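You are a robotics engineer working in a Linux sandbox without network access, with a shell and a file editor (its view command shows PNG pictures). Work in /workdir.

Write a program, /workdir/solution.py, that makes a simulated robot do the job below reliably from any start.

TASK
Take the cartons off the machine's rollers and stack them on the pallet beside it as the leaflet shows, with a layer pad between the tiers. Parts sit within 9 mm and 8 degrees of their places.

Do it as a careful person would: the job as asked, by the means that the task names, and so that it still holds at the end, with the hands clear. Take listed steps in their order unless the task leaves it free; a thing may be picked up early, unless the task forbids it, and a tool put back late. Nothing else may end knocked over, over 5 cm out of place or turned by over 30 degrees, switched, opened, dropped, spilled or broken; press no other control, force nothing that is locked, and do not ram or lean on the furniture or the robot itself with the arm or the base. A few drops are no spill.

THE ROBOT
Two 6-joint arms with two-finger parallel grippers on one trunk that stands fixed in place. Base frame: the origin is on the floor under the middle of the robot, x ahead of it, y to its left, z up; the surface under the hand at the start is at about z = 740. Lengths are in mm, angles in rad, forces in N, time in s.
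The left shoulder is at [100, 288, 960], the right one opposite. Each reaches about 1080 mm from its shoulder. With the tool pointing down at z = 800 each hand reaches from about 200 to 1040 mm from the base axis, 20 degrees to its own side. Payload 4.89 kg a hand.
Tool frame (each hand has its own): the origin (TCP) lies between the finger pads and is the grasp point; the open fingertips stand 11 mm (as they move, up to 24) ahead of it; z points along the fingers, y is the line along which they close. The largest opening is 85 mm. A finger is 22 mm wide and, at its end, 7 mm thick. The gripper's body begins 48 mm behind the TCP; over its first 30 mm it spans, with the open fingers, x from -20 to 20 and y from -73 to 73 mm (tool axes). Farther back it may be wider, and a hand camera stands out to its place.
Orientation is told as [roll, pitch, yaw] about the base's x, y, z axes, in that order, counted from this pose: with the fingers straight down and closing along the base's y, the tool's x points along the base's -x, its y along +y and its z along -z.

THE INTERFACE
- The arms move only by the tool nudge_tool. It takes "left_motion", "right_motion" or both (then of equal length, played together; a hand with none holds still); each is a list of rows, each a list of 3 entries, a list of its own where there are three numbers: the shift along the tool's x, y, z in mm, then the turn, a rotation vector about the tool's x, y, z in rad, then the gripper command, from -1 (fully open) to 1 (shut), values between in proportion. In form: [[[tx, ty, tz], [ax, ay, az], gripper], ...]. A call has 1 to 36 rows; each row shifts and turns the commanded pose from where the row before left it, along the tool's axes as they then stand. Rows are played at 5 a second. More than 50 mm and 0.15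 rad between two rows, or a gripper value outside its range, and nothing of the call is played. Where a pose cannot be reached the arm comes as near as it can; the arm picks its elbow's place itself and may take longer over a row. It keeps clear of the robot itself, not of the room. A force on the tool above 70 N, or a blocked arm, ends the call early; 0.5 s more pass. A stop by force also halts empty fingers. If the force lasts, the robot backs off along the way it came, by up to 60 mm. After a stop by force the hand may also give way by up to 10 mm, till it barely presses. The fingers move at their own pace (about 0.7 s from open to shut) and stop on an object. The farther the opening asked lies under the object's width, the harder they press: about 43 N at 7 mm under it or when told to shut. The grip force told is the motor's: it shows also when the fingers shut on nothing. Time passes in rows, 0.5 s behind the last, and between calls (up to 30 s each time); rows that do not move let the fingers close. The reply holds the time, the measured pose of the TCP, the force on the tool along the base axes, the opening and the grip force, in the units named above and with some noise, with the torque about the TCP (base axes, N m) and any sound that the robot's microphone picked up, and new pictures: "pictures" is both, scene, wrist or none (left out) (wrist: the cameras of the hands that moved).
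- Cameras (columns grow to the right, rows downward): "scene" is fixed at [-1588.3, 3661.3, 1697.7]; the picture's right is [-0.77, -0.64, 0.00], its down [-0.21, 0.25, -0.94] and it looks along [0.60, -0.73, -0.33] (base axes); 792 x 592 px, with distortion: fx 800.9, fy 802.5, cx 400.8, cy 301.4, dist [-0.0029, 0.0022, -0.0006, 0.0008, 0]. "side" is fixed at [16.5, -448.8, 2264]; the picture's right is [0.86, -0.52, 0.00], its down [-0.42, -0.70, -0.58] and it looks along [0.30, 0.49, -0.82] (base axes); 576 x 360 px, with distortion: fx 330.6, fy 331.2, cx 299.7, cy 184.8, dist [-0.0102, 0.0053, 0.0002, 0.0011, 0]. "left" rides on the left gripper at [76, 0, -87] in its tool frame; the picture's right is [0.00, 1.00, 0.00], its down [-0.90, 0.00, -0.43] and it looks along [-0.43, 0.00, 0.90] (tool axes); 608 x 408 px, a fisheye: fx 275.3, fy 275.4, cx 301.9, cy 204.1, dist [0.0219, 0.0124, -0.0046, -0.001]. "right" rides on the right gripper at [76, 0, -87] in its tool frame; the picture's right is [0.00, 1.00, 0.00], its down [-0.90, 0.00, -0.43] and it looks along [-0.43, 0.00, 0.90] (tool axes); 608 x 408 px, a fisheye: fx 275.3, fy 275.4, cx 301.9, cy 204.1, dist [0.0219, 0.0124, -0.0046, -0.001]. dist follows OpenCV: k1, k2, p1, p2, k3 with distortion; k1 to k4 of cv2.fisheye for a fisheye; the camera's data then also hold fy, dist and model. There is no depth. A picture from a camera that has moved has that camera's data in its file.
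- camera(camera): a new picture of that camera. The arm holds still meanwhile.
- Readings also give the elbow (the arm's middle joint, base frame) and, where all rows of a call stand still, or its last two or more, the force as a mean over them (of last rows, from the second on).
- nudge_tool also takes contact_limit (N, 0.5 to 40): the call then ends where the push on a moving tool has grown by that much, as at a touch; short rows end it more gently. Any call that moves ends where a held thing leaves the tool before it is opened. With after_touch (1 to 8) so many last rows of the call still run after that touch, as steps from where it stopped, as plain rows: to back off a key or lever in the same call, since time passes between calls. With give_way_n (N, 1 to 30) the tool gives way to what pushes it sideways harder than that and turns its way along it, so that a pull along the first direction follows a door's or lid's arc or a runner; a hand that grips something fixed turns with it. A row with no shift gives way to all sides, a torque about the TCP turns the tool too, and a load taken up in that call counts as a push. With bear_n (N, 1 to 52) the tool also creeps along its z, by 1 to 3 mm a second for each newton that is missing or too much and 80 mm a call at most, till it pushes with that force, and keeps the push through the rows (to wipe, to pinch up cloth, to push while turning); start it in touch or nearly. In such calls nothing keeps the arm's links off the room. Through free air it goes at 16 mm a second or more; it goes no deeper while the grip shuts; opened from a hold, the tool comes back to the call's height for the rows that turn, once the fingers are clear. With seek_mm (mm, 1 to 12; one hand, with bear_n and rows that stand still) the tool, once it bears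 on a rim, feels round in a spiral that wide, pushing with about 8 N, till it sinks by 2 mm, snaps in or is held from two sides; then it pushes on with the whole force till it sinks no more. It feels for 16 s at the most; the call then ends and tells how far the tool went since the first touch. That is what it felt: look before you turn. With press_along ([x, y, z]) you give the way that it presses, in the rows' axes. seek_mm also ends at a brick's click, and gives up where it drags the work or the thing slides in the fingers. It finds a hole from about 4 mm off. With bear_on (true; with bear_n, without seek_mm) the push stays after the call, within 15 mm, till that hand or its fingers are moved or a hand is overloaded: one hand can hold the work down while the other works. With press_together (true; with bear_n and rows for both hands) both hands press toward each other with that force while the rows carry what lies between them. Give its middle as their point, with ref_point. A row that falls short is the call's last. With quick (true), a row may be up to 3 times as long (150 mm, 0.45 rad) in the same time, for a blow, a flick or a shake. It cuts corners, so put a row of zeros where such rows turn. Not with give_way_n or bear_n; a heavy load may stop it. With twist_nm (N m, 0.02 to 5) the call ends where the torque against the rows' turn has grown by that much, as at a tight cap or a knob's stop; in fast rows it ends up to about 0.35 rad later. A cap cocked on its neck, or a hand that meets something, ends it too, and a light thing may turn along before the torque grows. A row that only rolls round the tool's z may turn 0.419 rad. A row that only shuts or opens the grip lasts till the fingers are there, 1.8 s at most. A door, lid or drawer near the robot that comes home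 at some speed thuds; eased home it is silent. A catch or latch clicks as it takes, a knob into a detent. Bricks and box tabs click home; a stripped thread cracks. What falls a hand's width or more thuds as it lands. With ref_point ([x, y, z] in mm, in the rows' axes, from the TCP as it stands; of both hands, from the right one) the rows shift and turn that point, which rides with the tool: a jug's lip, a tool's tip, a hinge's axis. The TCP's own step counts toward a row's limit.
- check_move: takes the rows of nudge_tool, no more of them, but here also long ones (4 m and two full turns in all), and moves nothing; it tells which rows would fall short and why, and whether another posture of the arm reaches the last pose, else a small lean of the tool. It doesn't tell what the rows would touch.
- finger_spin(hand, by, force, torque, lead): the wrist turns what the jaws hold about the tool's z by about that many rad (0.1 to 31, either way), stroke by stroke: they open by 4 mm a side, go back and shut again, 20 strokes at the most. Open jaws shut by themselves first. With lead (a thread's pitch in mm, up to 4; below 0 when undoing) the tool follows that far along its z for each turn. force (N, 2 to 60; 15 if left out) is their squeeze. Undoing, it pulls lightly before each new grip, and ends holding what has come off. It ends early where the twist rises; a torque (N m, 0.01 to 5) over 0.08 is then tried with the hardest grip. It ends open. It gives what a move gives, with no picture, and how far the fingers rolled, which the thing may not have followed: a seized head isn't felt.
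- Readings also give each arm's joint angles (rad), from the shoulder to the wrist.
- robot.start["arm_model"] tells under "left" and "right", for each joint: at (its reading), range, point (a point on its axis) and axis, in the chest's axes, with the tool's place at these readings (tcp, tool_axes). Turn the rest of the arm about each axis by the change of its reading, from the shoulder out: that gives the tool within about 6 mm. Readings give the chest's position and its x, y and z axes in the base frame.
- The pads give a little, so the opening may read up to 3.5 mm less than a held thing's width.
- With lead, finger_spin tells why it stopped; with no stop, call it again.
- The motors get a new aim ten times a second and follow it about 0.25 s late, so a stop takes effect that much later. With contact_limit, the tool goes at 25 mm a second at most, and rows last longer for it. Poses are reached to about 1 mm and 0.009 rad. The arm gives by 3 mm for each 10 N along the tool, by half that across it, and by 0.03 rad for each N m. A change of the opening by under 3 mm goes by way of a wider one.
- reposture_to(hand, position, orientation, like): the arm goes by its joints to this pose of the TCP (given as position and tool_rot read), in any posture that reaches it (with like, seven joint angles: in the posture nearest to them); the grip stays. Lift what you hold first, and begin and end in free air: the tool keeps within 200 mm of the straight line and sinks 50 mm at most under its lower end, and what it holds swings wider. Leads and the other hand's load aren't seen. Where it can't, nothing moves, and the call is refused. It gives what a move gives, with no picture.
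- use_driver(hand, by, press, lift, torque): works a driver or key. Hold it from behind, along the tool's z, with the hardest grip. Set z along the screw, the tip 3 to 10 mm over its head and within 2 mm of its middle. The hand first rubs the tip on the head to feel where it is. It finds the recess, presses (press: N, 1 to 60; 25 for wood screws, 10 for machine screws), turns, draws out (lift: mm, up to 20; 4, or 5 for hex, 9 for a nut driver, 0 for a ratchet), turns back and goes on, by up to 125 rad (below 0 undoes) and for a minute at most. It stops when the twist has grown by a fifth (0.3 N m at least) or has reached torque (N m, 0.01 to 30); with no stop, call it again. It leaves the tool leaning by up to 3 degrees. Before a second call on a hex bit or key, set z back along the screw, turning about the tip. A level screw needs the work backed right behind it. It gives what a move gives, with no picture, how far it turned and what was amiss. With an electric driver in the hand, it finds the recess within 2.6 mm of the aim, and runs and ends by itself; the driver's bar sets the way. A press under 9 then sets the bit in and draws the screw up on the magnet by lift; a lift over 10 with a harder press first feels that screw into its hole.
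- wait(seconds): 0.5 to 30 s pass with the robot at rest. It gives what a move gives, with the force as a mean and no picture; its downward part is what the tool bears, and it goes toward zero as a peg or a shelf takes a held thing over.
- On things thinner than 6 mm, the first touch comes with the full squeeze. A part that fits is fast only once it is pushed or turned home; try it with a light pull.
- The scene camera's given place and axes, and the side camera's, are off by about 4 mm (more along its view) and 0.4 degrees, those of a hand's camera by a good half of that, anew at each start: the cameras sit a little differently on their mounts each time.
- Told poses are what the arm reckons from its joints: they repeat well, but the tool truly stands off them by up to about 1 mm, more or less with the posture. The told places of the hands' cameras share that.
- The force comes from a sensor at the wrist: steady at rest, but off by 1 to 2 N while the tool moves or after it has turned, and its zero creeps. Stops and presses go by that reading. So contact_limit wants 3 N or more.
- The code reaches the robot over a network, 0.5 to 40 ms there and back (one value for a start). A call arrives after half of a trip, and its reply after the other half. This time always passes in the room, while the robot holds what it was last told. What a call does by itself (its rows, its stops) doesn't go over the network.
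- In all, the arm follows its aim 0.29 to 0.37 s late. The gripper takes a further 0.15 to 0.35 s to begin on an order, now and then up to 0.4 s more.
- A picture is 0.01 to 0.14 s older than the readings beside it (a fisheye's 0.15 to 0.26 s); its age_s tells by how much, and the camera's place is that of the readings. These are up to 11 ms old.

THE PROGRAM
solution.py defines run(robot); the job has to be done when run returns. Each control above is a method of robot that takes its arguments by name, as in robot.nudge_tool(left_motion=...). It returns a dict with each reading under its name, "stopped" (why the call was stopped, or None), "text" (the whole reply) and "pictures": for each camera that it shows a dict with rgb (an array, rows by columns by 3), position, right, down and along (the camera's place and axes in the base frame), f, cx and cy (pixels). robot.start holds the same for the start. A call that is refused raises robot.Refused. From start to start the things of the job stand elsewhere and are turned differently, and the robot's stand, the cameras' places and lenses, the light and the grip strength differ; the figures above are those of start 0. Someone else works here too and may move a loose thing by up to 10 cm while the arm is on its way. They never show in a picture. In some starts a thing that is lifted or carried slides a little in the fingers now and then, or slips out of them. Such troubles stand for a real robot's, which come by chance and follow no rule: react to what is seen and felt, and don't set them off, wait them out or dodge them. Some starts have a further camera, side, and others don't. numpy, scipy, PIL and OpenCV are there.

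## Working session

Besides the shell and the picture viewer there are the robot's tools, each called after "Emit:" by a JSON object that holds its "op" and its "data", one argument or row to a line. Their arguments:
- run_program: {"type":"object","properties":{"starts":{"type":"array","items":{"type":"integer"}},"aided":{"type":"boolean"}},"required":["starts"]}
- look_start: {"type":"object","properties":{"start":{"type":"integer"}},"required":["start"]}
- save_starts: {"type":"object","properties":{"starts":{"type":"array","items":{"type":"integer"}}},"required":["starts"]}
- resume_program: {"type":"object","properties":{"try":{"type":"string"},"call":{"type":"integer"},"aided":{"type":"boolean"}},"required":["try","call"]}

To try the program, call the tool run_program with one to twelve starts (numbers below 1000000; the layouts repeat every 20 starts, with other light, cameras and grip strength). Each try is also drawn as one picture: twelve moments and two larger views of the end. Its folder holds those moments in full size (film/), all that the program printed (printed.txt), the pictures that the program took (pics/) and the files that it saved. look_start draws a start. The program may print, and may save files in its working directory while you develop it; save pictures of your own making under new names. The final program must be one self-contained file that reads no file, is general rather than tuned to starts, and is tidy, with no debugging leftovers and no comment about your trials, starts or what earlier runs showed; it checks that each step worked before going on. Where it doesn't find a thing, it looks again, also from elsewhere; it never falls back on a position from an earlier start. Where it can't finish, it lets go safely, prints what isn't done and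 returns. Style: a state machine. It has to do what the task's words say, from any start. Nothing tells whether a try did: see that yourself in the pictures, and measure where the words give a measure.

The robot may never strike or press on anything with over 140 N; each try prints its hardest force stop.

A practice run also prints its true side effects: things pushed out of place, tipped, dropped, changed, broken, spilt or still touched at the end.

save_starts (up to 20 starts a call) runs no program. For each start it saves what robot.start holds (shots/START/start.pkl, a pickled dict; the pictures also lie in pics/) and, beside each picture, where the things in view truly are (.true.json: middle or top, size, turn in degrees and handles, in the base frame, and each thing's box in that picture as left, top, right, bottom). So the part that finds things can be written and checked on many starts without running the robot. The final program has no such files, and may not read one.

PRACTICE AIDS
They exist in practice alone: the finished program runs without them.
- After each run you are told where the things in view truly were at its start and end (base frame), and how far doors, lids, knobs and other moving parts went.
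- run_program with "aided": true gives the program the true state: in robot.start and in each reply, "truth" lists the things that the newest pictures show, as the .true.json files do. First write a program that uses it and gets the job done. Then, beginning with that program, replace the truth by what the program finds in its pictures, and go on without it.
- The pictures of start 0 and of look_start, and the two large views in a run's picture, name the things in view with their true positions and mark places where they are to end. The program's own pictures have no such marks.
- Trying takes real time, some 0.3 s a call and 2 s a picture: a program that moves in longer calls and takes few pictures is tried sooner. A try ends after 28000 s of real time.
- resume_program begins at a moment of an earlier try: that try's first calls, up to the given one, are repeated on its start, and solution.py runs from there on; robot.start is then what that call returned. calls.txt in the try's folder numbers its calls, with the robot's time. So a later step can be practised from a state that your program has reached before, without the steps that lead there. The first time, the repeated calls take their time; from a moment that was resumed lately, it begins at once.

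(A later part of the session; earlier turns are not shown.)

```bash
cd /workdir && cat src/d_world.py src/e_arm.py
```

```text
# ---------------------------------------------------------------- what is known of the room

# The leaflet's first tier: x, y from the pallet's middle and yaw, in the order of laying.
PINWHEEL = np.array([(57, -27, np.pi / 2), (-27, -57, 0), (-57, 27, np.pi / 2), (27, 57, 0)])
MIRRORED = PINWHEEL * (-1, 1, 1)
CENTRED = np.zeros((1, 3))
LAYERS = ((BROWN, PINWHEEL), (PAD, CENTRED), (BROWN, MIRRORED), (PAD, CENTRED), (WHITE, PINWHEEL))
NEEDED = {BROWN: 8, WHITE: 4, PAD: 2}
WELL_PLACED = 4.5       # a part further from its place than this, at its ends, is laid again
TOLERABLE = 7.0
SEEN = 0.40             # the least clarity of a part's lines at which it counts as seen
FOUND = 2.0             # the least score for each view at which a search counts as successful


def carton_of(warmth):
    """Brown card looks a little warmer than the pallet's wood, white card much colder."""
    return WHITE if warmth < -0.04 else BROWN


class Part:
    def __init__(self, shape, frame):
        self.shape, self.frame = shape, frame
        self.lost = False
        self.layings = self.misses = 0

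    def blocks(self):
        return [block.moved(self.frame) for block in self.shape.blocks]

    def error(self, slot):
        return mismatch(self.frame, slot, self.shape.symmetry, 55)

    def flat(self):
        return tilt_of(self.frame) < 0.06


class Relief:
    """The heights of some blocks seen from above, widened (or narrowed) by a margin."""

    CORNER, CELL, SIZE = np.array([150.0, -850.0]), 2.0, (520, 850)

    def __init__(self, blocks, margin=0):
        self.heights = np.zeros(self.SIZE, np.float32)
        for block in blocks:
            corners = block.skin(1e4)
            (x0, y0), (x1, y1) = self.cells(corners.min(0)), self.cells(corners.max(0)) + 1
            points = grid(np.arange(x0, x1), np.arange(y0, y1), (0,)) * self.CELL + (*self.CORNER, 2000)
            top = 2000 - block.hit(points, -UP[None]).reshape(x1 - x0, y1 - y0)
            self.heights[x0:x1, y0:y1] = np.maximum(self.heights[x0:x1, y0:y1], top)
        disc = cv2.getStructuringElement(cv2.MORPH_ELLIPSE, (1 + 2 * int(abs(margin) / self.CELL),) * 2)
        self.heights = (cv2.dilate if margin > 0 else cv2.erode)(self.heights, disc)

    def cells(self, points):
        return np.clip(np.rint((points[..., :2] - self.CORNER) / self.CELL).astype(int), 0, np.array(self.SIZE) - 1)

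    def rise(self, frames, points):
        """How far each frame must rise for its points to rest on the relief."""
        points = apply(frames, points)
        cells = self.cells(points)
        return (self.heights[cells[..., 0], cells[..., 1]] - points[..., 2]).max(-1)

    def rest(self, frames, points):
        rise = np.concatenate([self.rise(some, points) for some in np.array_split(frames, len(frames) // 5000 + 1)])
        return shifted(frames, rise[:, None] * UP)


def clearance(points, blocks):
    """The least distance between the blocks and the points (of each row of points)."""
    low, high = points.reshape(-1, 3).min(0), points.reshape(-1, 3).max(0)
    result = np.full(points.shape[:-2], 60.0)
    for block in blocks:
        extent = np.abs(block.frame[:3, :3]) @ block.half + 60
        if np.all(place(block.frame) + extent > low) and np.all(place(block.frame) - extent < high):
            result = np.minimum(result, block.gap(points).min(-1))
    return result


class World:
    """The station, which is placed by its pallet, and the parts that were found in it."""

    def __init__(self, pallet):
        self.origin = level(pallet[0, 3], pallet[1, 3], 0, yaw_of(pallet))
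        self.pallet, self.parts = Part(PALLET, pallet), []

        def block(x0, x1, y0, y1, top):
            return Box((x0, y0, 600), (x1, y1, top), self.origin)
        table, pallet = block(-238, 600, -575, 720, TABLE_Z), block(-100, 100, -100, 100, PALLET_Z)
        guides = [block(x * 66, x * 106, y * 66, y * 106, 768) for x, y in grid((-1, 1), (-1, 1))]
        bed = [block(-201, 195, 163, 517, ROLLERS_Z), block(-202, -195, 163, 517, 804),
               block(-201, 195, 163, 170, 796), block(-201, 195, 510, 517, 796)]
        machine = block(185, 520, 148, 532, 930)
        self.easel = [block(205, 260, -575, 40, 850), block(260, 520, -575, 40, 1010)]
        self.fixed = [table, pallet, machine] + bed + guides
        self.fixed_bright = [pallet, machine] + guides + self.easel

        self.layers, z = [], PALLET_Z
        for shape, pattern in LAYERS:
            x, y, yaw = pattern.T
            self.layers.append((shape, self.origin @ level(x, y, z + shape.half[2], yaw)))
            z += 2 * shape.half[2]

    def at(self, x, y, z):
        """A point given from the pallet's middle, in the base frame."""
        return apply(self.origin, np.array([[x, y, z]], float))[0]

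    def local(self, frame):
        return place(inverse(self.origin) @ frame)

    def others(self, but=None):
        return [part for part in self.parts if part is not but and not part.lost]

    def blocks(self, but=None):
        return self.fixed + [block for part in self.others(but) for block in part.blocks()]

    def obstacles(self, but=None):
        """What the hand must keep off: all that is known, and the room in which the leaflet's easel stands."""
        return self.blocks(but) + self.easel

    def sits_in(self, part, slot):
        """Whether the part may stay as it lies. One that is built on, or was often laid, is allowed more."""
        error = part.error(slot)
        return error < WELL_PLACED or (error < TOLERABLE and (part.layings > 2 or self.burdened(part)))

    def progress(self):
        """The lowest unfinished layer's shape and free slots, and the parts that are in their places."""
        settled = []
        for shape, slots in self.layers:
            free = []
            for slot in slots:
                found = [part for part in self.others() if part.shape is shape and self.sits_in(part, slot)]
                settled += found
                if not found:
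                    free.append(slot)
            if free:
                return shape, free, settled
        return None, [], settled

    def over_pallet(self, part):
        points = apply(inverse(self.origin) @ part.frame, part.shape.hull)
        return np.abs(points[:, :2]).max(1).min() < 108 and points[:, 2].max() > PALLET_Z

    def burdened(self, part):
        """Whether another part lies on this one."""
        top = Relief(part.blocks(), -5)
        return any(other.frame[2, 3] > part.frame[2, 3] + 5 and top.rise(other.frame, other.shape.hull) > -60
                   for other in self.others(part))

    def covered(self, part):
        """Whether the part is built into the stack, with others on top of it."""
        above = [other for other in self.others(part)
                 if self.over_pallet(other) and other.flat() and other.frame[2, 3] > part.frame[2, 3] + 15]
        return self.over_pallet(part) and (len(above) > 1 or any(other.shape is PAD for other in above))

    def fit(self, shape, views, but=None, expected=None, resting=True):
        """A fit of the shape that heeds what else stands there, and leans to the expected pose."""
        blocks = self.blocks(but)
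        bright = self.fixed_bright + [block for part in self.others(but) if (part.shape is PAD) == (shape is PAD)
                                      for block in part.blocks()]
        points = shape.blocks[0].skin(28)

        def penalty(poses):
            gap = clearance(apply(poses, points), blocks)
            result = 0.4 * len(views) * np.maximum((np.abs(gap) if resting else -gap) - 2.5, 0)
            if expected is not None:
                result += 0.4 * np.log1p((mismatch(poses, expected, shape.symmetry, 55) / 5) ** 2)
            return result
        return Fit(shape, [Evidence(view, shape, blocks, bright) for view in views], penalty)

    def in_sight(self, part, views):
        return self.fit(part.shape, views, part).clarity(part.frame)[1] > 0.25 * part.shape.weight.sum()

    def follow(self, part, views):
        """The pose at which the part is seen close to where it was, or None."""
        fit = self.fit(part.shape, views, part, part.frame)
        x, y, yaw = RNG.normal(0, (9, 4, 0.05), (300, 3)).T * (np.arange(300) > 0)
        guesses = turned(shifted(part.frame, np.outer(x, part.frame[:3, 0]) * (1, 1, 0)
                                 + np.outer(y, np.cross(UP, part.frame[:3, 0]))), np.outer(yaw, UP))
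        frame = fit.best(guesses, FLAT if part.flat() or len(views) == 1 else ANY, 3, 1)[0][0]
        return frame if fit.clarity(frame)[0] > SEEN else None

    def follow_in_hand(self, part, view, hold):
        """The pose of a held part that may have slid or swung between the fingers, or None."""
        spread = np.repeat([(2, 0, 2, 0, 0.04, 0), (7, 0, 6, 0, 0.2, 0), (22, 0, 14, 0, 0.7, 0)], (100, 400, 2000), 0)
        free = (1, 0.2, 1, 0.1, 1, 0.1)
        if part.shape is PAD:
            spread, free = spread * (0.3, 0, 0.4, 0, 0.7, 0) + (0, 0, 0, 0, 0, 0.1), (1, 0.2, 1, 0.1, 0.7, 0.7)
        steps = RNG.normal(0, spread)
        pinch = view.tool @ pose((0, 0, 10))
        guesses = pinch @ pose(steps[:, :3], steps[:, 3:]) @ inverse(pinch) @ view.tool @ hold
        fit = self.fit(part.shape, [view], part, view.tool @ hold, resting=False)
        near, far = (fit.best(some, free, rough, fine, axes=view.tool[:3, :3])
                     for some, rough, fine in ((guesses[:100], 1, 1), (guesses, 8, 3)))
        frame = (near if near[1][0] >= far[1][0] else far)[0][0]
        return frame if fit.clarity(frame)[0] > SEEN else None

    def scatter(self, shape, centre, extent, count, tumbled):
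        """Poses in which the shape may have come to rest within that extent of the centre."""
        x, y = (centre[:2] + RNG.uniform(-1, 1, (count, 2)) * extent).T
        poses = level(x, y, 0, RNG.uniform(-np.pi, np.pi, count))
        if tumbled:
            roll, pitch = RNG.uniform(-np.pi, np.pi, count), RNG.uniform(0, np.pi / 2, count)
            if shape is PAD:
                roll = RNG.uniform(-0.8, 0.8, count) * RNG.integers(0, 2, count)
            else:
                square = RNG.choice((0, np.pi / 2, -np.pi / 2, np.pi), count, p=(0.55, 0.17, 0.17, 0.11))
                roll = np.where(RNG.random(count) < 0.6, square, roll)
                pitch = np.where(RNG.random(count) < 0.65, pitch, RNG.choice((0, np.pi / 2), count, p=(0.75, 0.25)))
            poses = poses @ pose(turn=np.outer(pitch, (0, 1, 0))) @ pose(turn=np.outer(roll, (1, 0, 0)))
        poses = Relief(self.blocks(), -2).rest(poses, shape.blocks[0].skin(19))
        return poses[(poses[:, 2, 3] > TABLE_Z - 5) & (poses[:, 2, 3] < 990)]

    def fresh_fit(self, shape, views):
        """A fit that leaves out the lines of the known things which might be taken for this shape's."""
        fit = self.fit(shape, views)
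        for known in [self.pallet] + self.others():
            if (known.shape is PAD) == (shape is PAD):
                for evidence in fit.evidence:
                    evidence.ignore(known.shape, known.frame)
        return fit

    def search(self, shape, views, centre, extent):
        """The part of this shape, flat or tumbled, that shows best and isn't known yet, with its score; or None."""
        fit = self.fresh_fit(shape, views)
        count = int(1.2 * np.prod(extent))
        flat = fit.best(self.scatter(shape, centre, extent, count, False), FLAT, 10, 3)
        tumbled = fit.best(self.scatter(shape, centre, extent, 3 * count, True), ANY, 30, 5)
        frame, score = (found[0] for found in (tumbled if tumbled[1][0] > flat[1][0] + len(views) else flat))
        if fit.clarity(frame)[0] < SEEN or score < FOUND * len(views):
            return None
        return (score, Part(shape, frame)) if shape is PAD or shape is carton_of(fit.warmth(frame)) else None

    def survey(self, shapes, views, centre, extent):
        """Take in the parts of these shapes that lie flat round the centre. Tells whether all are known now."""
        missing = sum(NEEDED[shape] - sum(part.shape is shape for part in self.parts) for shape in shapes)
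        found = []
        for shape in shapes:
            guesses = self.scatter(shape, centre, extent, int(1.5 * np.prod(extent)), False)
            poses, scores = self.fresh_fit(shape, views).best(guesses, FLAT, 2 * missing + 8, missing + 4, 25)
            found += [(score, Part(shape, frame)) for frame, score in zip(poses, scores) if score > FOUND * len(views)]
        for _, part in sorted(found, key=lambda entry: -entry[0]):
            if part.shape is not PAD:
                shape = carton_of(self.fit(part.shape, views).warmth(part.frame))
                part = Part(shape, shifted(part.frame, (shape.half - part.shape.half) * UP))
            wanted = sum(other.shape is part.shape for other in self.parts) < NEEDED[part.shape]
            if wanted and clearance(apply(part.frame, 0.8 * part.shape.hull), self.blocks()) > -1:
                part.frame = self.follow(part, views)
                if part.frame is not None:
                    self.parts.append(part)
                    missing -= 1
        return missing == 0


# ---------------------------------------------------------------- moving


class Dropped(Exception):
    """The held part has left the fingers."""


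class Blocked(Exception):
    """The arm met something, or could not get where it was sent."""


class Arm:
    def __init__(self, robot, name):
        self.robot, self.name = robot, name
        self.side = 1 if name == 'left' else -1
        self.mount, self.wood = np.eye(4), 0.0      # the camera's offset, and how warm the pallet looks to it
        self.home = tool_pose([430, 560 * self.side, 1090, 0, 0, 0])
        self.command = -1.0
        self.holding = False
        self.read(robot.start)

    def read(self, reply):
        turn = Rotation.from_euler('xyz', reply[self.name + '_tool_rot']).as_rotvec()
        self.tool = pose(reply[self.name + '_position'], turn) @ FINGERS_DOWN
        self.opening = float(np.clip(reply[self.name + '_opening'], 0, OPEN))

    def rows(self, poses):
        rows = []
        for a, b in zip([self.tool] + poses, poses):
            rows.append([place(inverse(a) @ b).tolist(), turn_between(a, b).tolist(), self.command])
        return rows

    def reaches(self, waypoints):
        """Ask the robot whether it could go through these poses."""
        poses, stances = [], [stance(tool) for tool in [self.tool, *waypoints]]
        for a, b in zip(stances, stances[1:]):
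            poses += list(tool_pose(np.linspace(a, b, 2 + int(np.linalg.norm((b - a)[3:]) / 0.8))[1:]))
        return 'fall short' not in self.robot.check_move(**{self.name + '_motion': self.rows(poses)})['text']

    def move(self, waypoints, step=45.0, touch=None):
        """Go through the poses. With touch (N) it ends at a contact, and tells whether there was one."""
        poses, heading = [], np.zeros(3)
        for a, b in zip([self.tool, *waypoints], waypoints):
            way = place(b) - place(a)
            if touch is None and way @ heading < 0.5 * np.linalg.norm(way) * np.linalg.norm(heading):
                poses.append(a)
            poses += list(between(a, b, step, 0.14))
            heading = way
        options = {} if touch is None else {'contact_limit': touch}
        for first in range(0, len(poses), 35):
            some = poses[first:first + 35]
            some = list(between(self.tool, some[0], 49, 0.149)) + some[1:]
            reply = self.robot.nudge_tool(**{self.name + '_motion': self.rows(some[:36])}, **options)
            self.read(reply)
            stopped = reply['stopped'] or ''
            if self.holding and ('left the tool' in stopped or self.opening < 8):
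                raise Dropped
            if touch is not None and 'as was asked' in stopped:
                return True
            if stopped:
                raise Blocked(stopped)
        if distance(self.tool, poses[-1]) > 6 or np.linalg.norm(turn_between(self.tool, poses[-1])) > 0.06:
            raise Blocked('the hand did not get to its aim')
        return False

    def wipe(self, waypoints, force):
        """Go through the poses while pressing straight down with that force (N)."""
        poses = [self.tool] * 4
        for goal in waypoints:
            poses += list(between(poses[-1], goal, 12, 0.1))
        reply = self.robot.nudge_tool(**{self.name + '_motion': self.rows(poses)}, bear_n=force,
                                      press_along=(-self.tool[2, :3]).tolist())
        self.read(reply)
        if reply['stopped']:
            raise Blocked(reply['stopped'])

    def swing_home(self):
        """Go home by the joints, in whatever posture gets there."""
        self.read(self.robot.reposture_to(hand=self.name, position=place(self.home).tolist(), orientation=[0, 0, 0]))

    def aim_fingers(self, opening):
        """The fingers go to this opening along with the next move."""
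        self.command = float(np.clip(1 - opening / (OPEN / 2), -1, 1))

    def set_fingers(self, opening):
        self.aim_fingers(opening)
        self.read(self.robot.nudge_tool(**{self.name + '_motion': self.rows([self.tool])}))

    def look(self):
        """A picture from the hand's camera, once the arm has come to rest."""
        self.read(self.robot.wait(seconds=0.5))
        if self.holding and self.opening < 8:
            raise Dropped
        return self.view(self.robot.camera(camera=self.name))

    def view(self, reply):
        return View(reply['pictures'][self.name], self.tool, self.opening, self.mount, self.wood)


def route(start, goals, points, relief, margin):
    """Tool poses that lead from start through the goals (stances), as low as keeps the points over the relief.

    The way rises no sooner and sinks no later than it must, and ends above the last goal.
    """
    nodes = [stance(start)]
    for goal in goals:
        way = goal - nodes[-1]
        count = int(np.ceil(max(np.linalg.norm(way[:2]) / 32, np.linalg.norm(way[3:]) / 0.13, 1)))
        nodes += list(np.linspace(nodes[-1], goal, count + 1)[1:])
    nodes = np.array(nodes)
    swept = np.linspace(nodes[:-1], nodes[1:], 5)
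    least = (swept[..., 2] + relief.rise(tool_pose(swept), points)).max(0) + margin
    least = np.maximum(np.r_[nodes[0, 2], least], np.r_[least, nodes[-1, 2]])
    nodes[:, 2] = np.minimum(np.maximum.accumulate(least), np.maximum.accumulate(least[::-1])[::-1])
    return list(tool_pose(nodes))


def viewpoint(arm, target, range_, yaw, lean=0.0):
    """A tool pose within reach from which the hand's camera has the target in the clear part of its picture."""
    tool = tool_pose([0, 0, 0, 0, -lean, yaw])
    offset = tool[:3, :3] @ (np.array([76, 0, -87]) + range_ * np.array([-0.16, 0, 0.99]))
    tool = shifted(tool, target - offset)
    home = np.array([520, 330 * arm.side, tool[2, 3]])
    tools = shifted(tool, np.outer(np.linspace(0, 1, 21), home - place(tool)))
    return tools[np.argmax(posture(arm.side, tools)[0] & posture(arm.side, shifted(tools, 40 * UP))[0])]
```

```bash
cd /workdir && cat src/f_plan.py
```

```text
# ---------------------------------------------------------------- planning a grasp

HOVER = 80.0


def carton_grasps(part):
    """Tool poses that pinch the carton, with the width between the fingers and a cost for each."""
    half, axes = part.shape.half, part.frame[:3, :3]
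    tools, widths, costs = [], [], []
    for across, other in ((1, 2), (2, 1)):
        for closing in np.outer((-1, 1), axes[:, across]):
            if abs(closing[2]) > 0.8:
                continue
            down = closing * closing[2] - UP
            down /= np.linalg.norm(down)
            steepest = np.eye(4)
            steepest[:3, :3] = np.transpose([np.cross(closing, down), closing, down])
            square = wrap(np.arctan2(axes[:, 0] @ steepest[:3, 0], axes[:, 0] @ down), np.pi / 2)
            leans = np.unique(np.round(np.r_[np.arange(-0.9, 0.91, 0.15), square, square / 2], 2))
            lean, offset, back = grid(leans, (0, -10, 10, -20, 20, -38, 38), (10, 15, 21, 27)).T
            some = steepest @ pose(turn=np.outer(lean, (0, 1, 0)))
            some[:, :3, 3] = place(part.frame) + np.outer(offset, axes[:, 0]) - back[:, None] * some[:, :3, 2]
            pinch = np.abs(place(inverse(part.frame) @ some @ pose((0, 0, 10))))
            good = (pinch[:, 0] < half[0] - 10) & (pinch[:, other] < half[other] - 7)
            hanging = np.linalg.norm((place(some @ pose((0, 0, 8))) - place(part.frame))[:, :2], axis=1)
            tools.append(some[good])
            widths.append(np.full(good.sum(), 2 * half[across]))
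            costs.append((np.abs(offset) / 50 + hanging / 60 + (back - 10) / 30)[good])
    return np.concatenate(tools), np.concatenate(widths), np.concatenate(costs)


def pad_grasps(part):
    """The same for a pad, which is taken by its knob."""
    yaw, lean = grid(np.arange(8) * np.pi / 4, (0, -0.3, 0.3, -0.6, 0.6)).T
    tools = part.frame @ level(0, 0, 14, yaw) @ pose(turn=np.outer(lean, (0, 1, 0)))
    tools = tools @ level(0, 0, 14 + 2 * np.abs(lean)) @ FINGERS_DOWN
    return tools, np.full(len(tools), 2 * KNOB_RADIUS), 0.3 * np.abs(np.sin(2 * yaw)) + np.abs(lean)


class Plan:
    """How one arm takes a part (pick, opened so wide) and where it puts it (target).

    With shifts, the fingertips instead press on the part at pick, and draw it along by these.
    """

    def __init__(self, arm, part, pick, width, opening, target, shifts=()):
        self.arm, self.part, self.width = arm, part, width
        self.pick, self.opening, self.target, self.shifts = pick, opening, target, shifts
        self.hold = inverse(pick) @ part.frame
        self.setbacks = 0

    @property
    def put(self):
        return self.target @ inverse(self.hold)


class Planner:
    """Finds grasps and places for one part and one arm that are within reach and clear of everything else."""

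    def __init__(self, world, arm, part):
        self.world, self.arm, self.part = world, arm, part
        self.blocks = world.obstacles(part)
        self.hands = {}

    def reachable(self, tools):
        return posture(self.arm.side, tools)[0] & posture(self.arm.side, backed_off(tools, HOVER))[0]

    def opening_at(self, tool, frame, width, gaps):
        """The widest of these gaps beside the part with which the hand gets in and out, as an opening."""
        if clearance(posture(self.arm.side, tool)[1], self.blocks) < 58:
            return None
        for gap in gaps:
            opening = min(width + 2 * gap, OPEN)
            if opening not in self.hands:
                self.hands[opening] = hand_points(opening)
            points = apply(backed_off(tool, np.array([0, 15, 40])), self.hands[opening]).reshape(-1, 3)
            if (clearance(points, self.blocks) > min(2.5, gap / 2)
                    and clearance(points, [block.moved(frame) for block in self.part.shape.blocks]) > 1):
                return opening
        return None

    def pick_opening(self, tool, width):
        return self.opening_at(tool, self.part.frame, width, (15, 8) if self.part.shape is PAD else (9, 6, 4, 2.5))

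    def put_opening(self, tool, target, width):
        return self.opening_at(tool, target, width, (12, 6) if self.part.shape is PAD else (7, 4.5, 2.5))

    def room(self, targets):
        """How much room each target, all of them on one level, leaves round the part."""
        rim = apply(targets, self.part.shape.blocks[0].skin(12))
        ground = rim[..., 2].min()
        return clearance(rim, [block for block in self.blocks if block.skin(1e4)[:, 2].max() > ground + 3])

    def with_twins(self, targets, costs):
        twins = level(0, 0, 0, np.arange(0, 2 * np.pi - 0.1, self.part.shape.symmetry))
        return (targets[:, None] @ twins).reshape(-1, 4, 4), np.repeat(costs, len(twins))

    def slots(self, free):
        """The place in the stack that the part is already near, or else the next one, eased round its neighbours."""
        slot = min(free, key=self.part.error)
        if self.part.error(slot) > 30:
            slot = free[0]
        shifts = grid(np.arange(-5, 6), np.arange(-5, 6), (0,))
        targets = shifted(slot, shifts)
        room = self.room(targets)
        costs = np.linalg.norm(shifts, axis=1) + 2 * np.maximum(2.5 - room, 0)
        best = [index for index in np.argsort(costs) if room[index] > 0.8][:1]
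        return self.with_twins(targets[best], np.zeros(len(best)))

    def spare_places(self, on_end=False):
        """Free places off the pallet for putting the part down for a while."""
        shape = self.part.shape
        table = np.r_[grid(np.arange(-160, 121, 40), (610, 640), (TABLE_Z,)),
                      grid(np.arange(-140, 101, 40), np.arange(-460, -180, 45), (TABLE_Z,))]
        rollers = grid(np.arange(-135, 101, 33), np.arange(225, 470, 30), (ROLLERS_Z,))
        spots = table if on_end or shape is PAD else np.r_[rollers, table]
        yaws = np.arange(8) * np.pi / 4 if on_end else np.array([0, np.pi / 2])
        x, y, z = np.repeat(spots, len(yaws), 0).T
        targets = self.world.origin @ level(x, y, z + shape.half[0 if on_end else 2], np.tile(yaws, len(spots)))
        if on_end:
            targets = targets @ pose(turn=(0, np.pi / 2, 0))
        targets = np.concatenate([targets[z == ground][self.room(targets[z == ground]) > (50 if on_end else 24)]
                                  for ground in np.unique(z)])
        return self.with_twins(targets, distance(targets, self.part.frame) / 300)

    def cheapest(self, targets, holds, costs, most_lean):
        """Pairs of a target and a hold, by their indices, that the arm reaches: the cheapest first."""
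        puts = targets[0][:, None] @ inverse(holds)
        t, h = np.nonzero(lean_of(puts) < most_lean)
        puts = puts[t, h]
        costs = costs[h] + targets[1][t] + lean_of(puts) + 0.15 * np.abs(yaw_of(puts) + 0.3 * self.arm.side)
        order = np.argsort(costs)[:60000]
        order = order[self.reachable(puts[order])] if len(order) else order
        return zip(t[order], h[order], puts[order])

    def plan(self, targets, most_lean):
        """The best way to take the part to one of the targets (poses and costs), or None."""
        part = self.part
        picks, widths, costs = (pad_grasps if part.shape is PAD else carton_grasps)(part)
        good = self.reachable(picks) & (lean_of(picks) < 1.15)
        picks, widths, costs = picks[good], widths[good], costs[good]
        costs = costs + lean_of(picks) + 0.15 * np.abs(yaw_of(picks))
        openings, tested, refused = {}, 0, 0
        for t, h, put in self.cheapest(targets, inverse(picks) @ part.frame, costs, most_lean):
            if h not in openings:
                openings[h] = self.pick_opening(picks[h], widths[h])
            if openings[h] is None:
                continue
            tested += 1
            if self.put_opening(put, targets[0][t], widths[h]):
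                if self.arm.reaches([backed_off(picks[h], HOVER), picks[h], backed_off(put, HOVER), put]):
                    return Plan(self.arm, part, picks[h], widths[h], openings[h], targets[0][t])
                refused += 1
            if tested > 1500 or refused > 12:
                break
        return None

    def plan_on_end(self):
        """A way to stand a carton that has rolled over on its end, from where it can be laid right side up."""
        if self.part.shape is PAD or tilt_of(self.part.frame) < 0.6:
            return None
        targets, costs = self.spare_places(on_end=True)
        homeward = (place(self.arm.home) * (0, 1, 0) - place(targets)) * (1, 1, 0)
        facing = (targets[:, :3, 2] * homeward).sum(-1) / np.linalg.norm(homeward, axis=-1)
        return self.plan((targets[facing > -0.3], (costs - facing)[facing > -0.3]), 0.95)

    def plan_drag(self):
        """A way to draw a carton that the fingers can't get round over its level ground to where they can, or None."""
        part = self.part
        upright = np.abs(part.frame[2, :3])
        if part.shape is PAD or upright[1:].max() < 0.995:
            return None
        flat = level(*place(part.frame), np.arctan2(part.frame[1, 0], part.frame[0, 0]))
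        half, opening = np.array([55, 22, part.shape.half @ upright]), 22
        yaw, lean = grid((0, np.pi), (0, 0.25, -0.25, 0.5, -0.5)).T
        presses = flat @ level(0, 0, half[2] + 11 * np.abs(np.sin(lean)), yaw) @ pose(turn=np.outer(lean, (0, 1, 0)))
        presses = presses @ level(0, 0, tip_length(opening)) @ FINGERS_DOWN
        presses = presses[np.argsort(lean_of(presses) + 0.05 * np.abs(yaw_of(presses)))]
        picks, widths, costs = carton_grasps(part)
        simple = [k for k in np.argsort(costs + lean_of(picks))[:40] if self.reachable(picks[k])][:8]
        relief, hand = Relief(self.blocks, -2), hand_points(opening)
        feet = grid((-25, 25), (-8, 8), (-half[2],))
        ways = [legs[::order] for along, across in grid(np.arange(-210, 211, 30), (0, 15, -15, 30, -30, 50, -50, 80, -80))
                for legs in [np.array([along * flat[:3, 0], across * flat[:3, 1]])] for order in (1, -1)]
        for first, second in sorted(ways, key=lambda legs: np.linalg.norm(legs, axis=1).sum())[2:]:
            shifts = np.r_[np.linspace(0 * first, first, 30), np.linspace(first, first + second, 30)]
            path = shifted(part.frame, shifts)
            if relief.rise(path, part.shape.hull).max() > 4:
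                continue
            if min(relief.rise(shifted(flat, shifts), foot[None]).min() for foot in feet) < -6:
                continue
            if not any(self.opening_at(shifted(picks[k], shifts[-1]), path[-1], widths[k], (7,)) for k in simple):
                continue
            for press in presses:
                tools = shifted(press, shifts[::6])
                if self.reachable(tools).all() and clearance(apply(tools, hand), self.blocks).min() > 2:
                    return Plan(self.arm, part, press, 0, opening, path[-1], (first, first + second))
        return None

    def retarget(self, plan, keep):
        """Where to put the part as it now sits in the fingers: at its target if it is to keep that and can, else at
        a spare place, flat or on end, or else on what is under it."""
        choices = [lambda: (plan.target[None], np.zeros(1))] * keep + [self.spare_places]
        if self.part.shape is not PAD:
            choices.append(lambda: self.spare_places(on_end=True))
        for choice in choices:
            targets = choice()
            for t, _, put in itertools.islice(self.cheapest(targets, plan.hold[None], np.zeros(1), 0.97), 400):
                if self.put_opening(put, targets[0][t], plan.width):
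                    return targets[0][t]
        return Relief(self.blocks).rest((self.arm.tool @ plan.hold)[None], self.part.shape.hull)[0]
```

```bash
cd /workdir && cat src/g_job.py; cat dev/wrap.py dev/build.py
```

```text
# ---------------------------------------------------------------- the job


class State(enum.Enum):
    FIND_PALLET = enum.auto()
    SURVEY = enum.auto()
    CHOOSE = enum.auto()
    APPROACH = enum.auto()
    GRASP = enum.auto()
    CARRY = enum.auto()
    SET_DOWN = enum.auto()
    RELEASE = enum.auto()
    INSPECT = enum.auto()
    CHECK_LAYER = enum.auto()
    SEARCH = enum.auto()
    DRAG = enum.auto()
    RECOVER = enum.auto()
    FINISH = enum.auto()
    DONE = enum.auto()


# How often the states that may repeat are allowed to run.
LIMITS = {State.SURVEY: 3, State.CHOOSE: 140, State.CARRY: 110, State.SEARCH: 25, State.DRAG: 8, State.RECOVER: 16}


class Job:
    """The state machine. Each state is the method of its name, and returns the next state."""

    def __init__(self, robot):
        self.robot = robot
        self.left, self.right = Arm(robot, 'left'), Arm(robot, 'right')
        self.arm = self.left        # the arm at work; the other one waits at home
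        self.world = self.plan = self.trouble = None
        self.checked = None         # how many parts were in their places when a whole layer was last looked at

    def run(self):
        state, visits = State.FIND_PALLET, collections.Counter()
        while state is not State.DONE:
            visits[state] += 1
            if visits[state] > LIMITS.get(state, np.inf):
                state = self.give_up('it took too many attempts')
            try:
                state = getattr(self, state.name.lower())()
            except Dropped:
                print(f'The {self.plan.part.shape.name} slipped out of the fingers.')
                self.arm.holding, self.plan.part.lost = False, True
                self.plan.part.frame = self.arm.tool @ self.plan.hold
                state = State.RECOVER
            except (Blocked, self.robot.Refused) as reason:
                print(f'The {self.arm.name} arm stopped: {reason}')
                state = State.DONE if state is State.FINISH else State.RECOVER

    def give_up(self, reason):
        self.trouble = reason
        return State.FINISH

    # ---- ways of getting about

    def way_to(self, tool):
        """A way for the empty hand over all that stands about; high enough for whatever is not found yet."""
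        world, points = self.world, hand_points(OPEN)
        if len(world.others()) == sum(NEEDED.values()):
            return route(self.arm.tool, [stance(tool)], points, Relief(world.obstacles(), 14), 25) + [tool]
        anywhere = Box((-240, -575, 600), (195, 720, 860), world.origin)
        return route(self.arm.tool, [stance(tool)], points, Relief(world.obstacles() + [anywhere], 40), 70)

    def park(self):
        arm = self.arm
        arm.aim_fingers(OPEN)
        if distance(arm.tool, arm.home) > 10:
            rise = shifted(arm.tool, max(1040 - arm.tool[2, 3], 0) * UP)
            arm.move([rise, *tool_pose(np.linspace(stance(rise), stance(arm.home), 5)[1:])])

    def use(self, arm):
        if arm is not self.arm:
            self.park()
            self.arm = arm

    def look_at(self, targets, range_, angles=((0, 0),)):
        """Pictures of each target from each of these yaws and leans, as far as the arm can take them."""
        views = []
        self.arm.aim_fingers(OPEN)
        for target, (yaw, lean) in itertools.product(targets, angles):
            way = self.way_to(viewpoint(self.arm, target, range_, yaw, lean))
            if self.arm.reaches(way[3::4] + way[-1:]):
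                self.arm.move(way)
                views.append(self.arm.look())
        if not views:
            raise Blocked('it could not get to a place to look from')
        return views

    # ---- finding things

    def find_pallet(self):
        pallet = find_pallet([arm.view(self.robot.start) for arm in (self.left, self.right)])
        self.use(self.right)
        for x, y in ((560, -80), (720, -80), (450, 100)):
            if pallet is None:
                self.arm.move([tool_pose([x, y, 1100, 0, 0, 0])])
                pallet = find_pallet([self.arm.look()])
        if pallet is None:
            return self.give_up('the pallet was not found')
        self.world = World(pallet)
        return State.SURVEY

    def calibrate_camera(self):
        """Learn from the pallet how this hand's camera sits and sees colours, and where the pallet exactly is."""
        top = [self.world.at(0, 0, PALLET_Z)]
        views = self.look_at(top, 340) + self.look_at(top, 270, ((1.5, 0), (-1.5, 0), (0, 0)))
        self.arm.mount, pallet = calibrate(views, self.world.pallet.frame)
        self.arm.wood += Fit(PALLET, [Evidence(view, PALLET) for view in views]).warmth(pallet)
        self.world = World(pallet)

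    def survey(self):
        """Calibrate both cameras, and find the pads and the cartons. What is not seen counts as lost."""
        self.use(self.right)
        self.calibrate_camera()
        pad_views = self.look_at([self.world.at(x, -300, TABLE_Z) for x in (-110, 90)], 340)
        self.use(self.left)
        self.calibrate_camera()
        world, views = self.world, []
        any(world.survey([PAD], pad_views, world.at(-20, -300, 0), (190, 180)) for _ in range(3))
        for spots in (((-120, 270), (60, 270), (60, 410), (-120, 410)), ((-30, 230), (-30, 450), (-30, 340))):
            views += self.look_at([world.at(x, y, 840) for x, y in spots], 230)
            if any(world.survey([BROWN, WHITE], views, world.at(-20, 340, 0), (160, 165)) for _ in range(2)):
                break
        for shape, needed in NEEDED.items():
            for _ in range(needed - sum(part.shape is shape for part in world.parts)):
                world.parts.append(Part(shape, pose(world.at(-20, -300 if shape is PAD else 340, ROLLERS_Z))))
                world.parts[-1].lost = True
        return State.CHOOSE

    def verify(self, views, centre, radius, but=None):
        """Follow the parts in sight round the centre. Tells whether any is lost because it isn't where it was."""
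        world, missed = self.world, False
        for part in sorted(world.others(but), key=lambda part: -part.frame[2, 3]):
            near = np.linalg.norm((place(part.frame) - centre)[:2]) < radius
            if near and not world.covered(part) and world.in_sight(part, views):
                frame = world.follow(part, views)
                if frame is None:
                    part.lost = missed = True
                else:
                    part.frame = frame
        return missed

    def search(self):
        """Look for a lost part from four sides: round where it was last known, then all over the table."""
        world = self.world
        first = next(part for part in world.parts if part.lost)
        last = world.local(first.frame)[:2]
        sweep = sorted(grid((-110, 80), (-420, -210, 0, 210, 400, 590)), key=lambda spot: np.hypot(*(spot - last)))
        for x, y in [last] + sweep:
            self.use(self.arm if abs(y) < 90 else self.left if y > 0 else self.right)
            centre = world.at(x, y, 0)
            centre[2] = Relief(world.blocks(), 40).rise(pose(centre), np.zeros((1, 3))).clip(TABLE_Z, 900) + 10
            views = self.look_at([centre], 210, ((1.5, 0.3), (0, 0.3), (0, -0.4), (-1.5, 0.3)))
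            for _ in range(8):
                found = self.find_lost(views, centre)
                if not self.verify(views, centre, 180) and not found:
                    break
            if not first.lost:
                self.checked = None
                return State.CHOOSE
        return self.give_up(f'a {first.shape.name} was not found')

    def find_lost(self, views, centre):
        """Find one of the lost parts in these views. Tells whether there was one."""
        lost = [part for part in self.world.parts if part.lost]
        finds = [self.world.search(shape, views, centre, (135, 135))
                 for shape in NEEDED if any(part.shape is shape for part in lost)]
        if not any(finds):
            return False
        _, found = max(filter(None, finds), key=lambda find: find[0])
        part = min((part for part in lost if part.shape is found.shape), key=lambda part: part.error(found.frame))
        part.frame, part.lost = found.frame, False
        return True

    # ---- deciding

    def choose(self):
        """Decide which part to move next, and where to."""
        world = self.world
        if any(part.lost for part in world.parts):
            return State.SEARCH
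        shape, free, settled = world.progress()
        layer_done = shape is None or len(free) == (1 if shape is PAD else 4)
        if layer_done and settled and self.checked != len(settled):
            self.checked = len(settled)
            return State.CHECK_LAYER
        if shape is None:
            return State.FINISH
        self.plan = next(filter(None, self.options(shape, free, settled)), None)
        return State.APPROACH if self.plan else self.give_up(f'no {shape.name} can be taken and laid')

    def options(self, shape, free, settled):
        """Plans, or None where there is none, from the most to the least useful."""
        world = self.world
        movable = sorted((part for part in world.parts if not world.burdened(part)), key=lambda part: -part.frame[2, 3])
        loose = [part for part in movable if part not in settled]
        strays = [part for part in loose if world.over_pallet(part) or not part.flat() or part.frame[2, 3] > 835]
        supply = sorted((part for part in loose if part.shape is shape),
                        key=lambda part: abs(world.local(part.frame)[1]) + 0.2 * part.frame[0, 3])
        wanted = [part for part in strays if world.over_pallet(part)] or supply
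        for part in strays:
            ready = part.shape is shape and not any(other is not part and world.over_pallet(other) and
                                                    other.frame[2, 3] > part.frame[2, 3] + 5 for other in strays)
            for planner in self.planners(part):
                yield planner.plan(planner.slots(free), 0.55) if ready else None
                yield planner.plan(planner.spare_places(), 0.95)
            for planner in self.planners(part):
                yield planner.plan_on_end()
        if wanted is supply:
            yield from (planner.plan(planner.slots(free), 0.55) for part in supply for planner in self.planners(part))
            yield from (planner.plan(planner.spare_places(), 0.95) for part in supply for planner in self.planners(part))
        yield from (planner.plan_drag() for part in wanted for planner in self.planners(part))
        for part in movable:
            if any(clearance(apply(other.frame, other.shape.hull), part.blocks()) < 40
                   for other in wanted or world.parts if other is not part):
                yield from (planner.plan(planner.spare_places(), 0.95) for planner in self.planners(part))

    def planners(self, part):
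        """A planner for each arm that may get to the part, the nearer one first. That arm is put to work."""
        y = self.world.local(part.frame)[1]
        for arm in (self.right, self.left) if part.shape is PAD or y < -120 else (self.left, self.right):
            if part.frame[1, 3] * arm.side > -300:
                self.use(arm)
                yield Planner(self.world, arm, part)

    # ---- moving one part

    def approach(self):
        """Hover over the part, look at it closely, and correct the grasp."""
        arm, plan, part = self.arm, self.plan, self.plan.part
        arm.aim_fingers(plan.opening)
        arm.move(self.way_to(backed_off(plan.pick, HOVER)))
        view = arm.look()
        frame = self.world.follow(part, [view])
        if frame is None and part.misses < 2:
            part.lost, part.misses = True, part.misses + 1
            return State.CHOOSE
        if frame is not None:
            moved, part.frame = part.error(frame), frame
            if moved > 4 and part.misses < 4:
                part.misses += 0.5
                return State.CHOOSE
        if self.verify([view], place(part.frame), 110, but=part):
            return State.CHOOSE
        plan.pick = part.frame @ inverse(plan.hold)
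        return State.DRAG if plan.shifts else State.GRASP

    def grasp(self):
        arm, plan, part = self.arm, self.plan, self.plan.part
        arm.move([backed_off(plan.pick, 55)])
        if arm.move([plan.pick], touch=6) and distance(arm.tool, plan.pick) > 2.5:
            return self.abandon_grasp(f'The fingers touched something on the way to the {part.shape.name}.')
        arm.set_fingers(0)
        if abs(arm.opening - plan.width) > 4.5:
            return self.abandon_grasp(f'The fingers did not close on the {part.shape.name}.')
        arm.holding = True
        change = self.measure_hold()
        if part.misses < 3 and (change is None or change > (7 if part.flat() else 20)):
            return self.abandon_grasp(f'The {part.shape.name} does not sit in the fingers as planned.')
        part.misses = 0
        return State.CARRY

    def abandon_grasp(self, message):
        print(message)
        arm, part = self.arm, self.plan.part
        arm.holding, part.lost, part.misses = False, True, part.misses + 1
        if arm.command > 0.9:
            arm.set_fingers(max(self.plan.opening, arm.opening + 6))
        arm.move([backed_off(arm.tool, HOVER)], step=25)
        return State.CHOOSE

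    def measure_hold(self):
        """See how the part sits in the fingers. Tells how far that has changed, or None if it can't be seen."""
        plan, part = self.plan, self.plan.part
        view = self.arm.look()
        frame = self.world.follow_in_hand(part, view, plan.hold)
        if frame is None:
            return None
        hold = inverse(view.tool) @ frame
        change = mismatch(hold, plan.hold, part.shape.symmetry, 55)
        plan.hold, part.frame = hold, frame
        return change

    def legs(self):
        """The legs of the way to the target, each a list of stances of the tool."""
        plan, world = self.plan, self.world
        here, put = stance(self.arm.tool), stance(plan.put)
        start, end = world.local(self.arm.tool @ plan.hold), world.local(plan.target)
        if np.abs(end[:2]).max() > 100 or plan.part.shape is PAD:
            return [[put]]
        over = put + np.r_[2.5 * np.sign(end[:2]), 0, 0, 0, 0]
        if start[1] < 150:
            return [[over]]
        # The carton crosses the gap to the pallet end first, so that it could not fall into it.
        yaws = put[5] + wrap(yaw_of(world.origin) + np.pi / 2 - yaw_of(plan.target), np.pi) + np.pi * np.arange(-1, 2)
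        yaw = min(yaws, key=lambda yaw: abs(yaw - here[5]) + abs(yaw - put[5]) + 0.2 * abs(yaw + 1))
        offset = level(0, 0, 0, yaw - put[5])[:2, :2] @ (place(plan.put) - place(plan.target))[:2]
        lane = end[0] + 8 * np.sign(end[0])
        edge, inside = (np.r_[world.at(lane, y, 0)[:2] + offset, put[2:5], yaw] for y in (215, max(end[1], 25)))
        edge[2] = ROLLERS_Z
        return [[edge], [inside, over]]

    def carry(self):
        """Carry the part to its target, low over the ground, and check after each leg that it hasn't slid."""
        arm, plan = self.arm, self.plan
        planner = Planner(self.world, arm, plan.part)
        plan.target = planner.retarget(plan, keep=plan.setbacks < 6)
        relief = Relief(planner.blocks, 8)
        for leg in self.legs():
            points = np.r_[hand_points(plan.width), apply(plan.hold, plan.part.shape.hull)]
            way = route(arm.tool, leg, points, relief, 18)
            if not arm.reaches(way[3::4] + way[-1:]):
                way = route(arm.tool, [stance(plan.put)], points, relief, 18)
            arm.move(way, step=33)
            change = self.measure_hold()
            if (change is None or change > 3) and plan.setbacks < 9:
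                print(f'The {plan.part.shape.name} has slid in the fingers.')
                plan.setbacks += 1
                return State.CARRY
        return State.SET_DOWN

    def set_down(self):
        """Lower the part till it is felt to stand."""
        arm, plan = self.arm, self.plan
        put = plan.put
        above = shifted(put, (place(arm.tool) - place(put)).clip(-3, 3) * (1, 1, 0))
        way = [shifted(above, height * UP) for height in (arm.tool[2, 3] - put[2, 3], 9)]
        touched = arm.move(way + [shifted(put, 5 * UP), shifted(put, -9 * UP)], touch=5)
        early = arm.tool[2, 3] - put[2, 3]
        if touched and early > 3.5 and plan.setbacks < 8:
            print(f'The {plan.part.shape.name} touched {early:.0f} mm early.')
            plan.setbacks += 2
            arm.move([shifted(arm.tool, 15 * UP)], step=15)
            self.measure_hold()
            return State.CARRY
        return State.RELEASE

    def release(self):
        arm, plan, part = self.arm, self.plan, self.plan.part
        part.frame = arm.tool @ plan.hold
        if part.error(plan.target) < 10:
            part.frame = plan.target
        opening = Planner(self.world, arm, part).put_opening(arm.tool, part.frame, plan.width)
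        arm.holding = False
        arm.set_fingers(opening or plan.width + 6)
        arm.move([backed_off(arm.tool, 45), backed_off(arm.tool, HOVER + 10)], step=25)
        part.layings += self.world.over_pallet(part)
        return State.INSPECT

    def inspect(self):
        """See where the part has come to lie, and whether its neighbours are still in their places."""
        part, view = self.plan.part, self.arm.look()
        self.verify([view], place(part.frame), 125)
        part.lost = part.lost or not part.flat() or not self.world.in_sight(part, [view])
        return State.CHOOSE

    def check_layer(self):
        """Look at a finished layer as a whole before anything goes on top."""
        top = max(part.frame[2, 3] + part.shape.half[2] for part in self.world.progress()[2])
        centre = self.world.at(0, 0, top)
        self.verify(self.look_at([centre], 220), centre, 125)
        return State.CHOOSE

    # ---- trouble and the end

    def drag(self):
        """Draw a hemmed-in carton clear with the fingertips on its top."""
        arm, plan, part = self.arm, self.plan, self.plan.part
        part.lost = True
        arm.move([shifted(plan.pick, 25 * UP)], step=25)
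        if arm.move([shifted(plan.pick, -8 * UP)], touch=4) and distance(arm.tool, plan.pick) < 6:
            arm.wipe([shifted(arm.tool, shift) for shift in plan.shifts], 7)
            part.frame = plan.target
        arm.move([shifted(arm.tool, HOVER * UP)], step=25)
        return State.CHOOSE

    def recover(self):
        """After a drop or a stop: get the hand clear, then go on from what is seen."""
        arm = self.arm
        if self.world is None:
            return self.give_up('the arm was stopped')
        rise = shifted(arm.tool, (25 if arm.holding else 70) * UP)
        homeward = (place(arm.home) - place(rise)) / max(distance(arm.home, rise), 100)
        escape = next((tool for tool in shifted(rise, np.outer((0, 40, 100), homeward)) if arm.reaches([tool])), None)
        if escape is None:
            arm.swing_home()
        else:
            arm.move([escape], step=25)
        if not arm.holding:
            return State.CHOOSE if self.world.parts else State.SURVEY
        self.measure_hold()
        self.plan.setbacks += 3
        return State.CARRY

    def finish(self):
        """Say how it stands, put down what is still held, and take the hand away."""
        arm = self.arm
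        if self.trouble:
            done = len(self.world.progress()[2]) if self.world else 0
            print(f'Not done, because {self.trouble}: only {done} of the 12 cartons and 2 pads are in their places.')
        else:
            print('The stack is built.')
        if arm.holding:
            arm.holding = False
            arm.move([shifted(arm.tool, (TABLE_Z + 20 - arm.tool[2, 3]) * UP)], touch=5)
            arm.set_fingers(self.plan.width + 10)
            arm.move([backed_off(arm.tool, HOVER)], step=25)
        self.park()
        return State.DONE


def run(robot):
    Job(robot).run()


# ======================= DEV WRAPPER =======================
import pickle, time, builtins, traceback
DEV = dict(log=[], t=0.0, truth=None, job=None, state='', n=0, t0=time.process_time())
np.set_printoptions(precision=1, suppress=True, linewidth=170)
def note(*a): builtins.print('%6.1f' % DEV['t'], *a, file=open('out.txt', 'a'))
def print(*a): builtins.print('%6.1f' % DEV['t'], *a); note('>>', *a)
def tshape(t): return {'small brown carton': BROWN, 'small white carton': WHITE, 'layer pad': PAD}.get(t['name'])
def tcentre(t):
    c = np.array(t['centre'], float)
    if tshape(t) is PAD and t['tilt'] < 3: c[2] = t['foot_top_z'][0] + 1.5
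    return c
def terr(shape, frame):
    ts = [t for t in DEV['truth'] or [] if tshape(t) is shape]
    if not ts: return ''
    t = min(ts, key=lambda t: np.linalg.norm(tcentre(t) - place(frame)))
    return 'err %s yaw %.1f tilt %.0f/%.0f' % (place(frame) - tcentre(t), np.degrees(wrap(yaw_of(frame) - np.radians(t['yaw']), shape.symmetry)), np.degrees(tilt_of(frame)), t['tilt'])
def desc(part):
    return '%s %s yaw %.0f tilt %.0f' % (part.shape.name[:5], DEV['job'].world.local(part.frame), np.degrees(yaw_of(part.frame)), np.degrees(tilt_of(part.frame)))
class Spy:
    def __init__(s, r): s.r = r; s.start = r.start; s.Refused = r.Refused
    def __getattr__(s, k):
        def f(**kw):
            r = getattr(s.r, k)(**kw); DEV['n'] += 1
            if 't' in r: DEV['t'] = r['t']
            if k == 'camera': DEV['truth'] = r.get('truth')
            if r.get('stopped') and 'as was asked' not in r['stopped']: note('STOPPED', r['stopped'])
            if k == 'check_move' and 'fall short' in r['text']: note('CHECK', r['text'][:200].replace('\n', ' '))
            for l in r.get('text', '').split('\n'):
                if 'heard' in l: note('SOUND', l[:100])
            return r
        return f
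def patch(cls, name):
    def deco(f):
        old = getattr(cls, name); setattr(cls, name, lambda s, *a, **k: f(old, s, *a, **k))
    return deco
@patch(Arm, 'look')
def _(old, s):
    v = old(s); j = DEV['job']; v.index = len(DEV['log'])
    DEV['log'].append(dict(tag=DEV['state'], hand=s.name, p=place(s.tool), R=s.tool[:3, :3], open=s.opening, truth=DEV['truth'], t=DEV['t'], call=DEV['n'], mount=s.mount,
        pallet=j.world and j.world.pallet.frame, wood=s.wood, parts=[(p.shape.name, p.frame, p.lost) for p in j.world.parts] if j.world else [],
        held=(j.world.parts.index(j.plan.part), j.plan.hold) if s.holding else None))
    return v
@patch(World, 'follow')
def _(old, s, part, views):
    r = old(s, part, views)
    if r is None: note('  follow', [v.index for v in views], 'NONE', desc(part), 'cl %.2f/%.0f' % s.fit(part.shape, views, part).clarity(part.frame), terr(part.shape, part.frame))
    else: note('  follow', [v.index for v in views], desc(Part(part.shape, r)), 'moved %.1f' % part.error(r), 'cl %.2f/%.0f' % s.fit(part.shape, views, part).clarity(r), terr(part.shape, r))
    return r
@patch(World, 'search')
def _(old, s, shape, views, *a):
    r = old(s, shape, views, *a)
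    note('  search', [v.index for v in views], shape.name, r and ('%.1f' % r[0], desc(r[1]), 'cl %.2f/%.0f' % s.fresh_fit(shape, views).clarity(r[1].frame), terr(shape, r[1].frame)))
    return r
@patch(Job, 'measure_hold')
def _(old, s):
    r = old(s); p = s.plan
    note('  hold', len(DEV['log']) - 1, r and round(r, 1), place(p.hold), 'pitch %.1f' % np.degrees(np.arcsin(p.hold[2, 0])), terr(p.part.shape, p.part.frame))
    return r
for st in State:
    if st is State.DONE: continue
    @patch(Job, st.name.lower())
    def _(old, s, st=st):
        DEV['state'] = st.name; note(st.name, 'call', DEV['n'], 'cpu %.0f' % (time.process_time() - DEV['t0']))
        if 'HOOK' in globals():
            r = HOOK(s, st)
            if r: return r
        r = old(s)
        if st is State.SURVEY: note('  mounts', *[(place(a.mount), 1000 * turn_between(np.eye(4), a.mount)) for a in (s.left, s.right)], 'pallet', place(s.world.pallet.frame), '%.2f' % np.degrees(yaw_of(s.world.pallet.frame)), 'wood %.2f %.2f' % (s.left.wood, s.right.wood))
        if r is State.APPROACH:
            p = s.plan; note('  plan', p.arm.name, desc(p.part), 'hold', place(p.hold), 'open', p.opening, 'lean %.2f %.2f yaw %.2f %.2f' % (lean_of(p.pick), lean_of(p.put), yaw_of(p.pick), yaw_of(p.put)), '->', desc(Part(p.part.shape, p.target)), *p.shifts)
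        if st is State.CARRY and r is State.SET_DOWN: note('  target', desc(Part(s.plan.part.shape, s.plan.target)), 'lean %.2f' % lean_of(s.plan.put))
        if st is State.SET_DOWN: note('  dz %.1f' % (s.arm.tool[2, 3] - s.plan.put[2, 3]))
        if r is State.DONE or st is State.SEARCH: pickle.dump(DEV['log'], open('log.pkl', 'wb'))
        return r
def run(robot):
    DEV['job'] = Job(Spy(robot))
    try:
        j = DEV['job']; j.run()
        if j.world and 'LEAF' in globals():
            DEV['state'] = 'LEAF'; j.use(j.right); j.arm.move([viewpoint(j.arm, j.world.at(290, -290, 873), 300, 0, 0.65)]); j.arm.look()
    except Exception: note(traceback.format_exc()); raise
    finally: pickle.dump(DEV['log'], open('log.pkl', 'wb'))
import glob,sys
s=''.join(open(f).read() for f in sorted(glob.glob('/workdir/src/[a-z]_*.py')))
for x in sys.argv[1:]: s+=open(f'/workdir/dev/{x}.py').read()
open('/workdir/solution.py','w').write(s); compile(s,'s','exec'); print(s.count('\n'),'lines')
```

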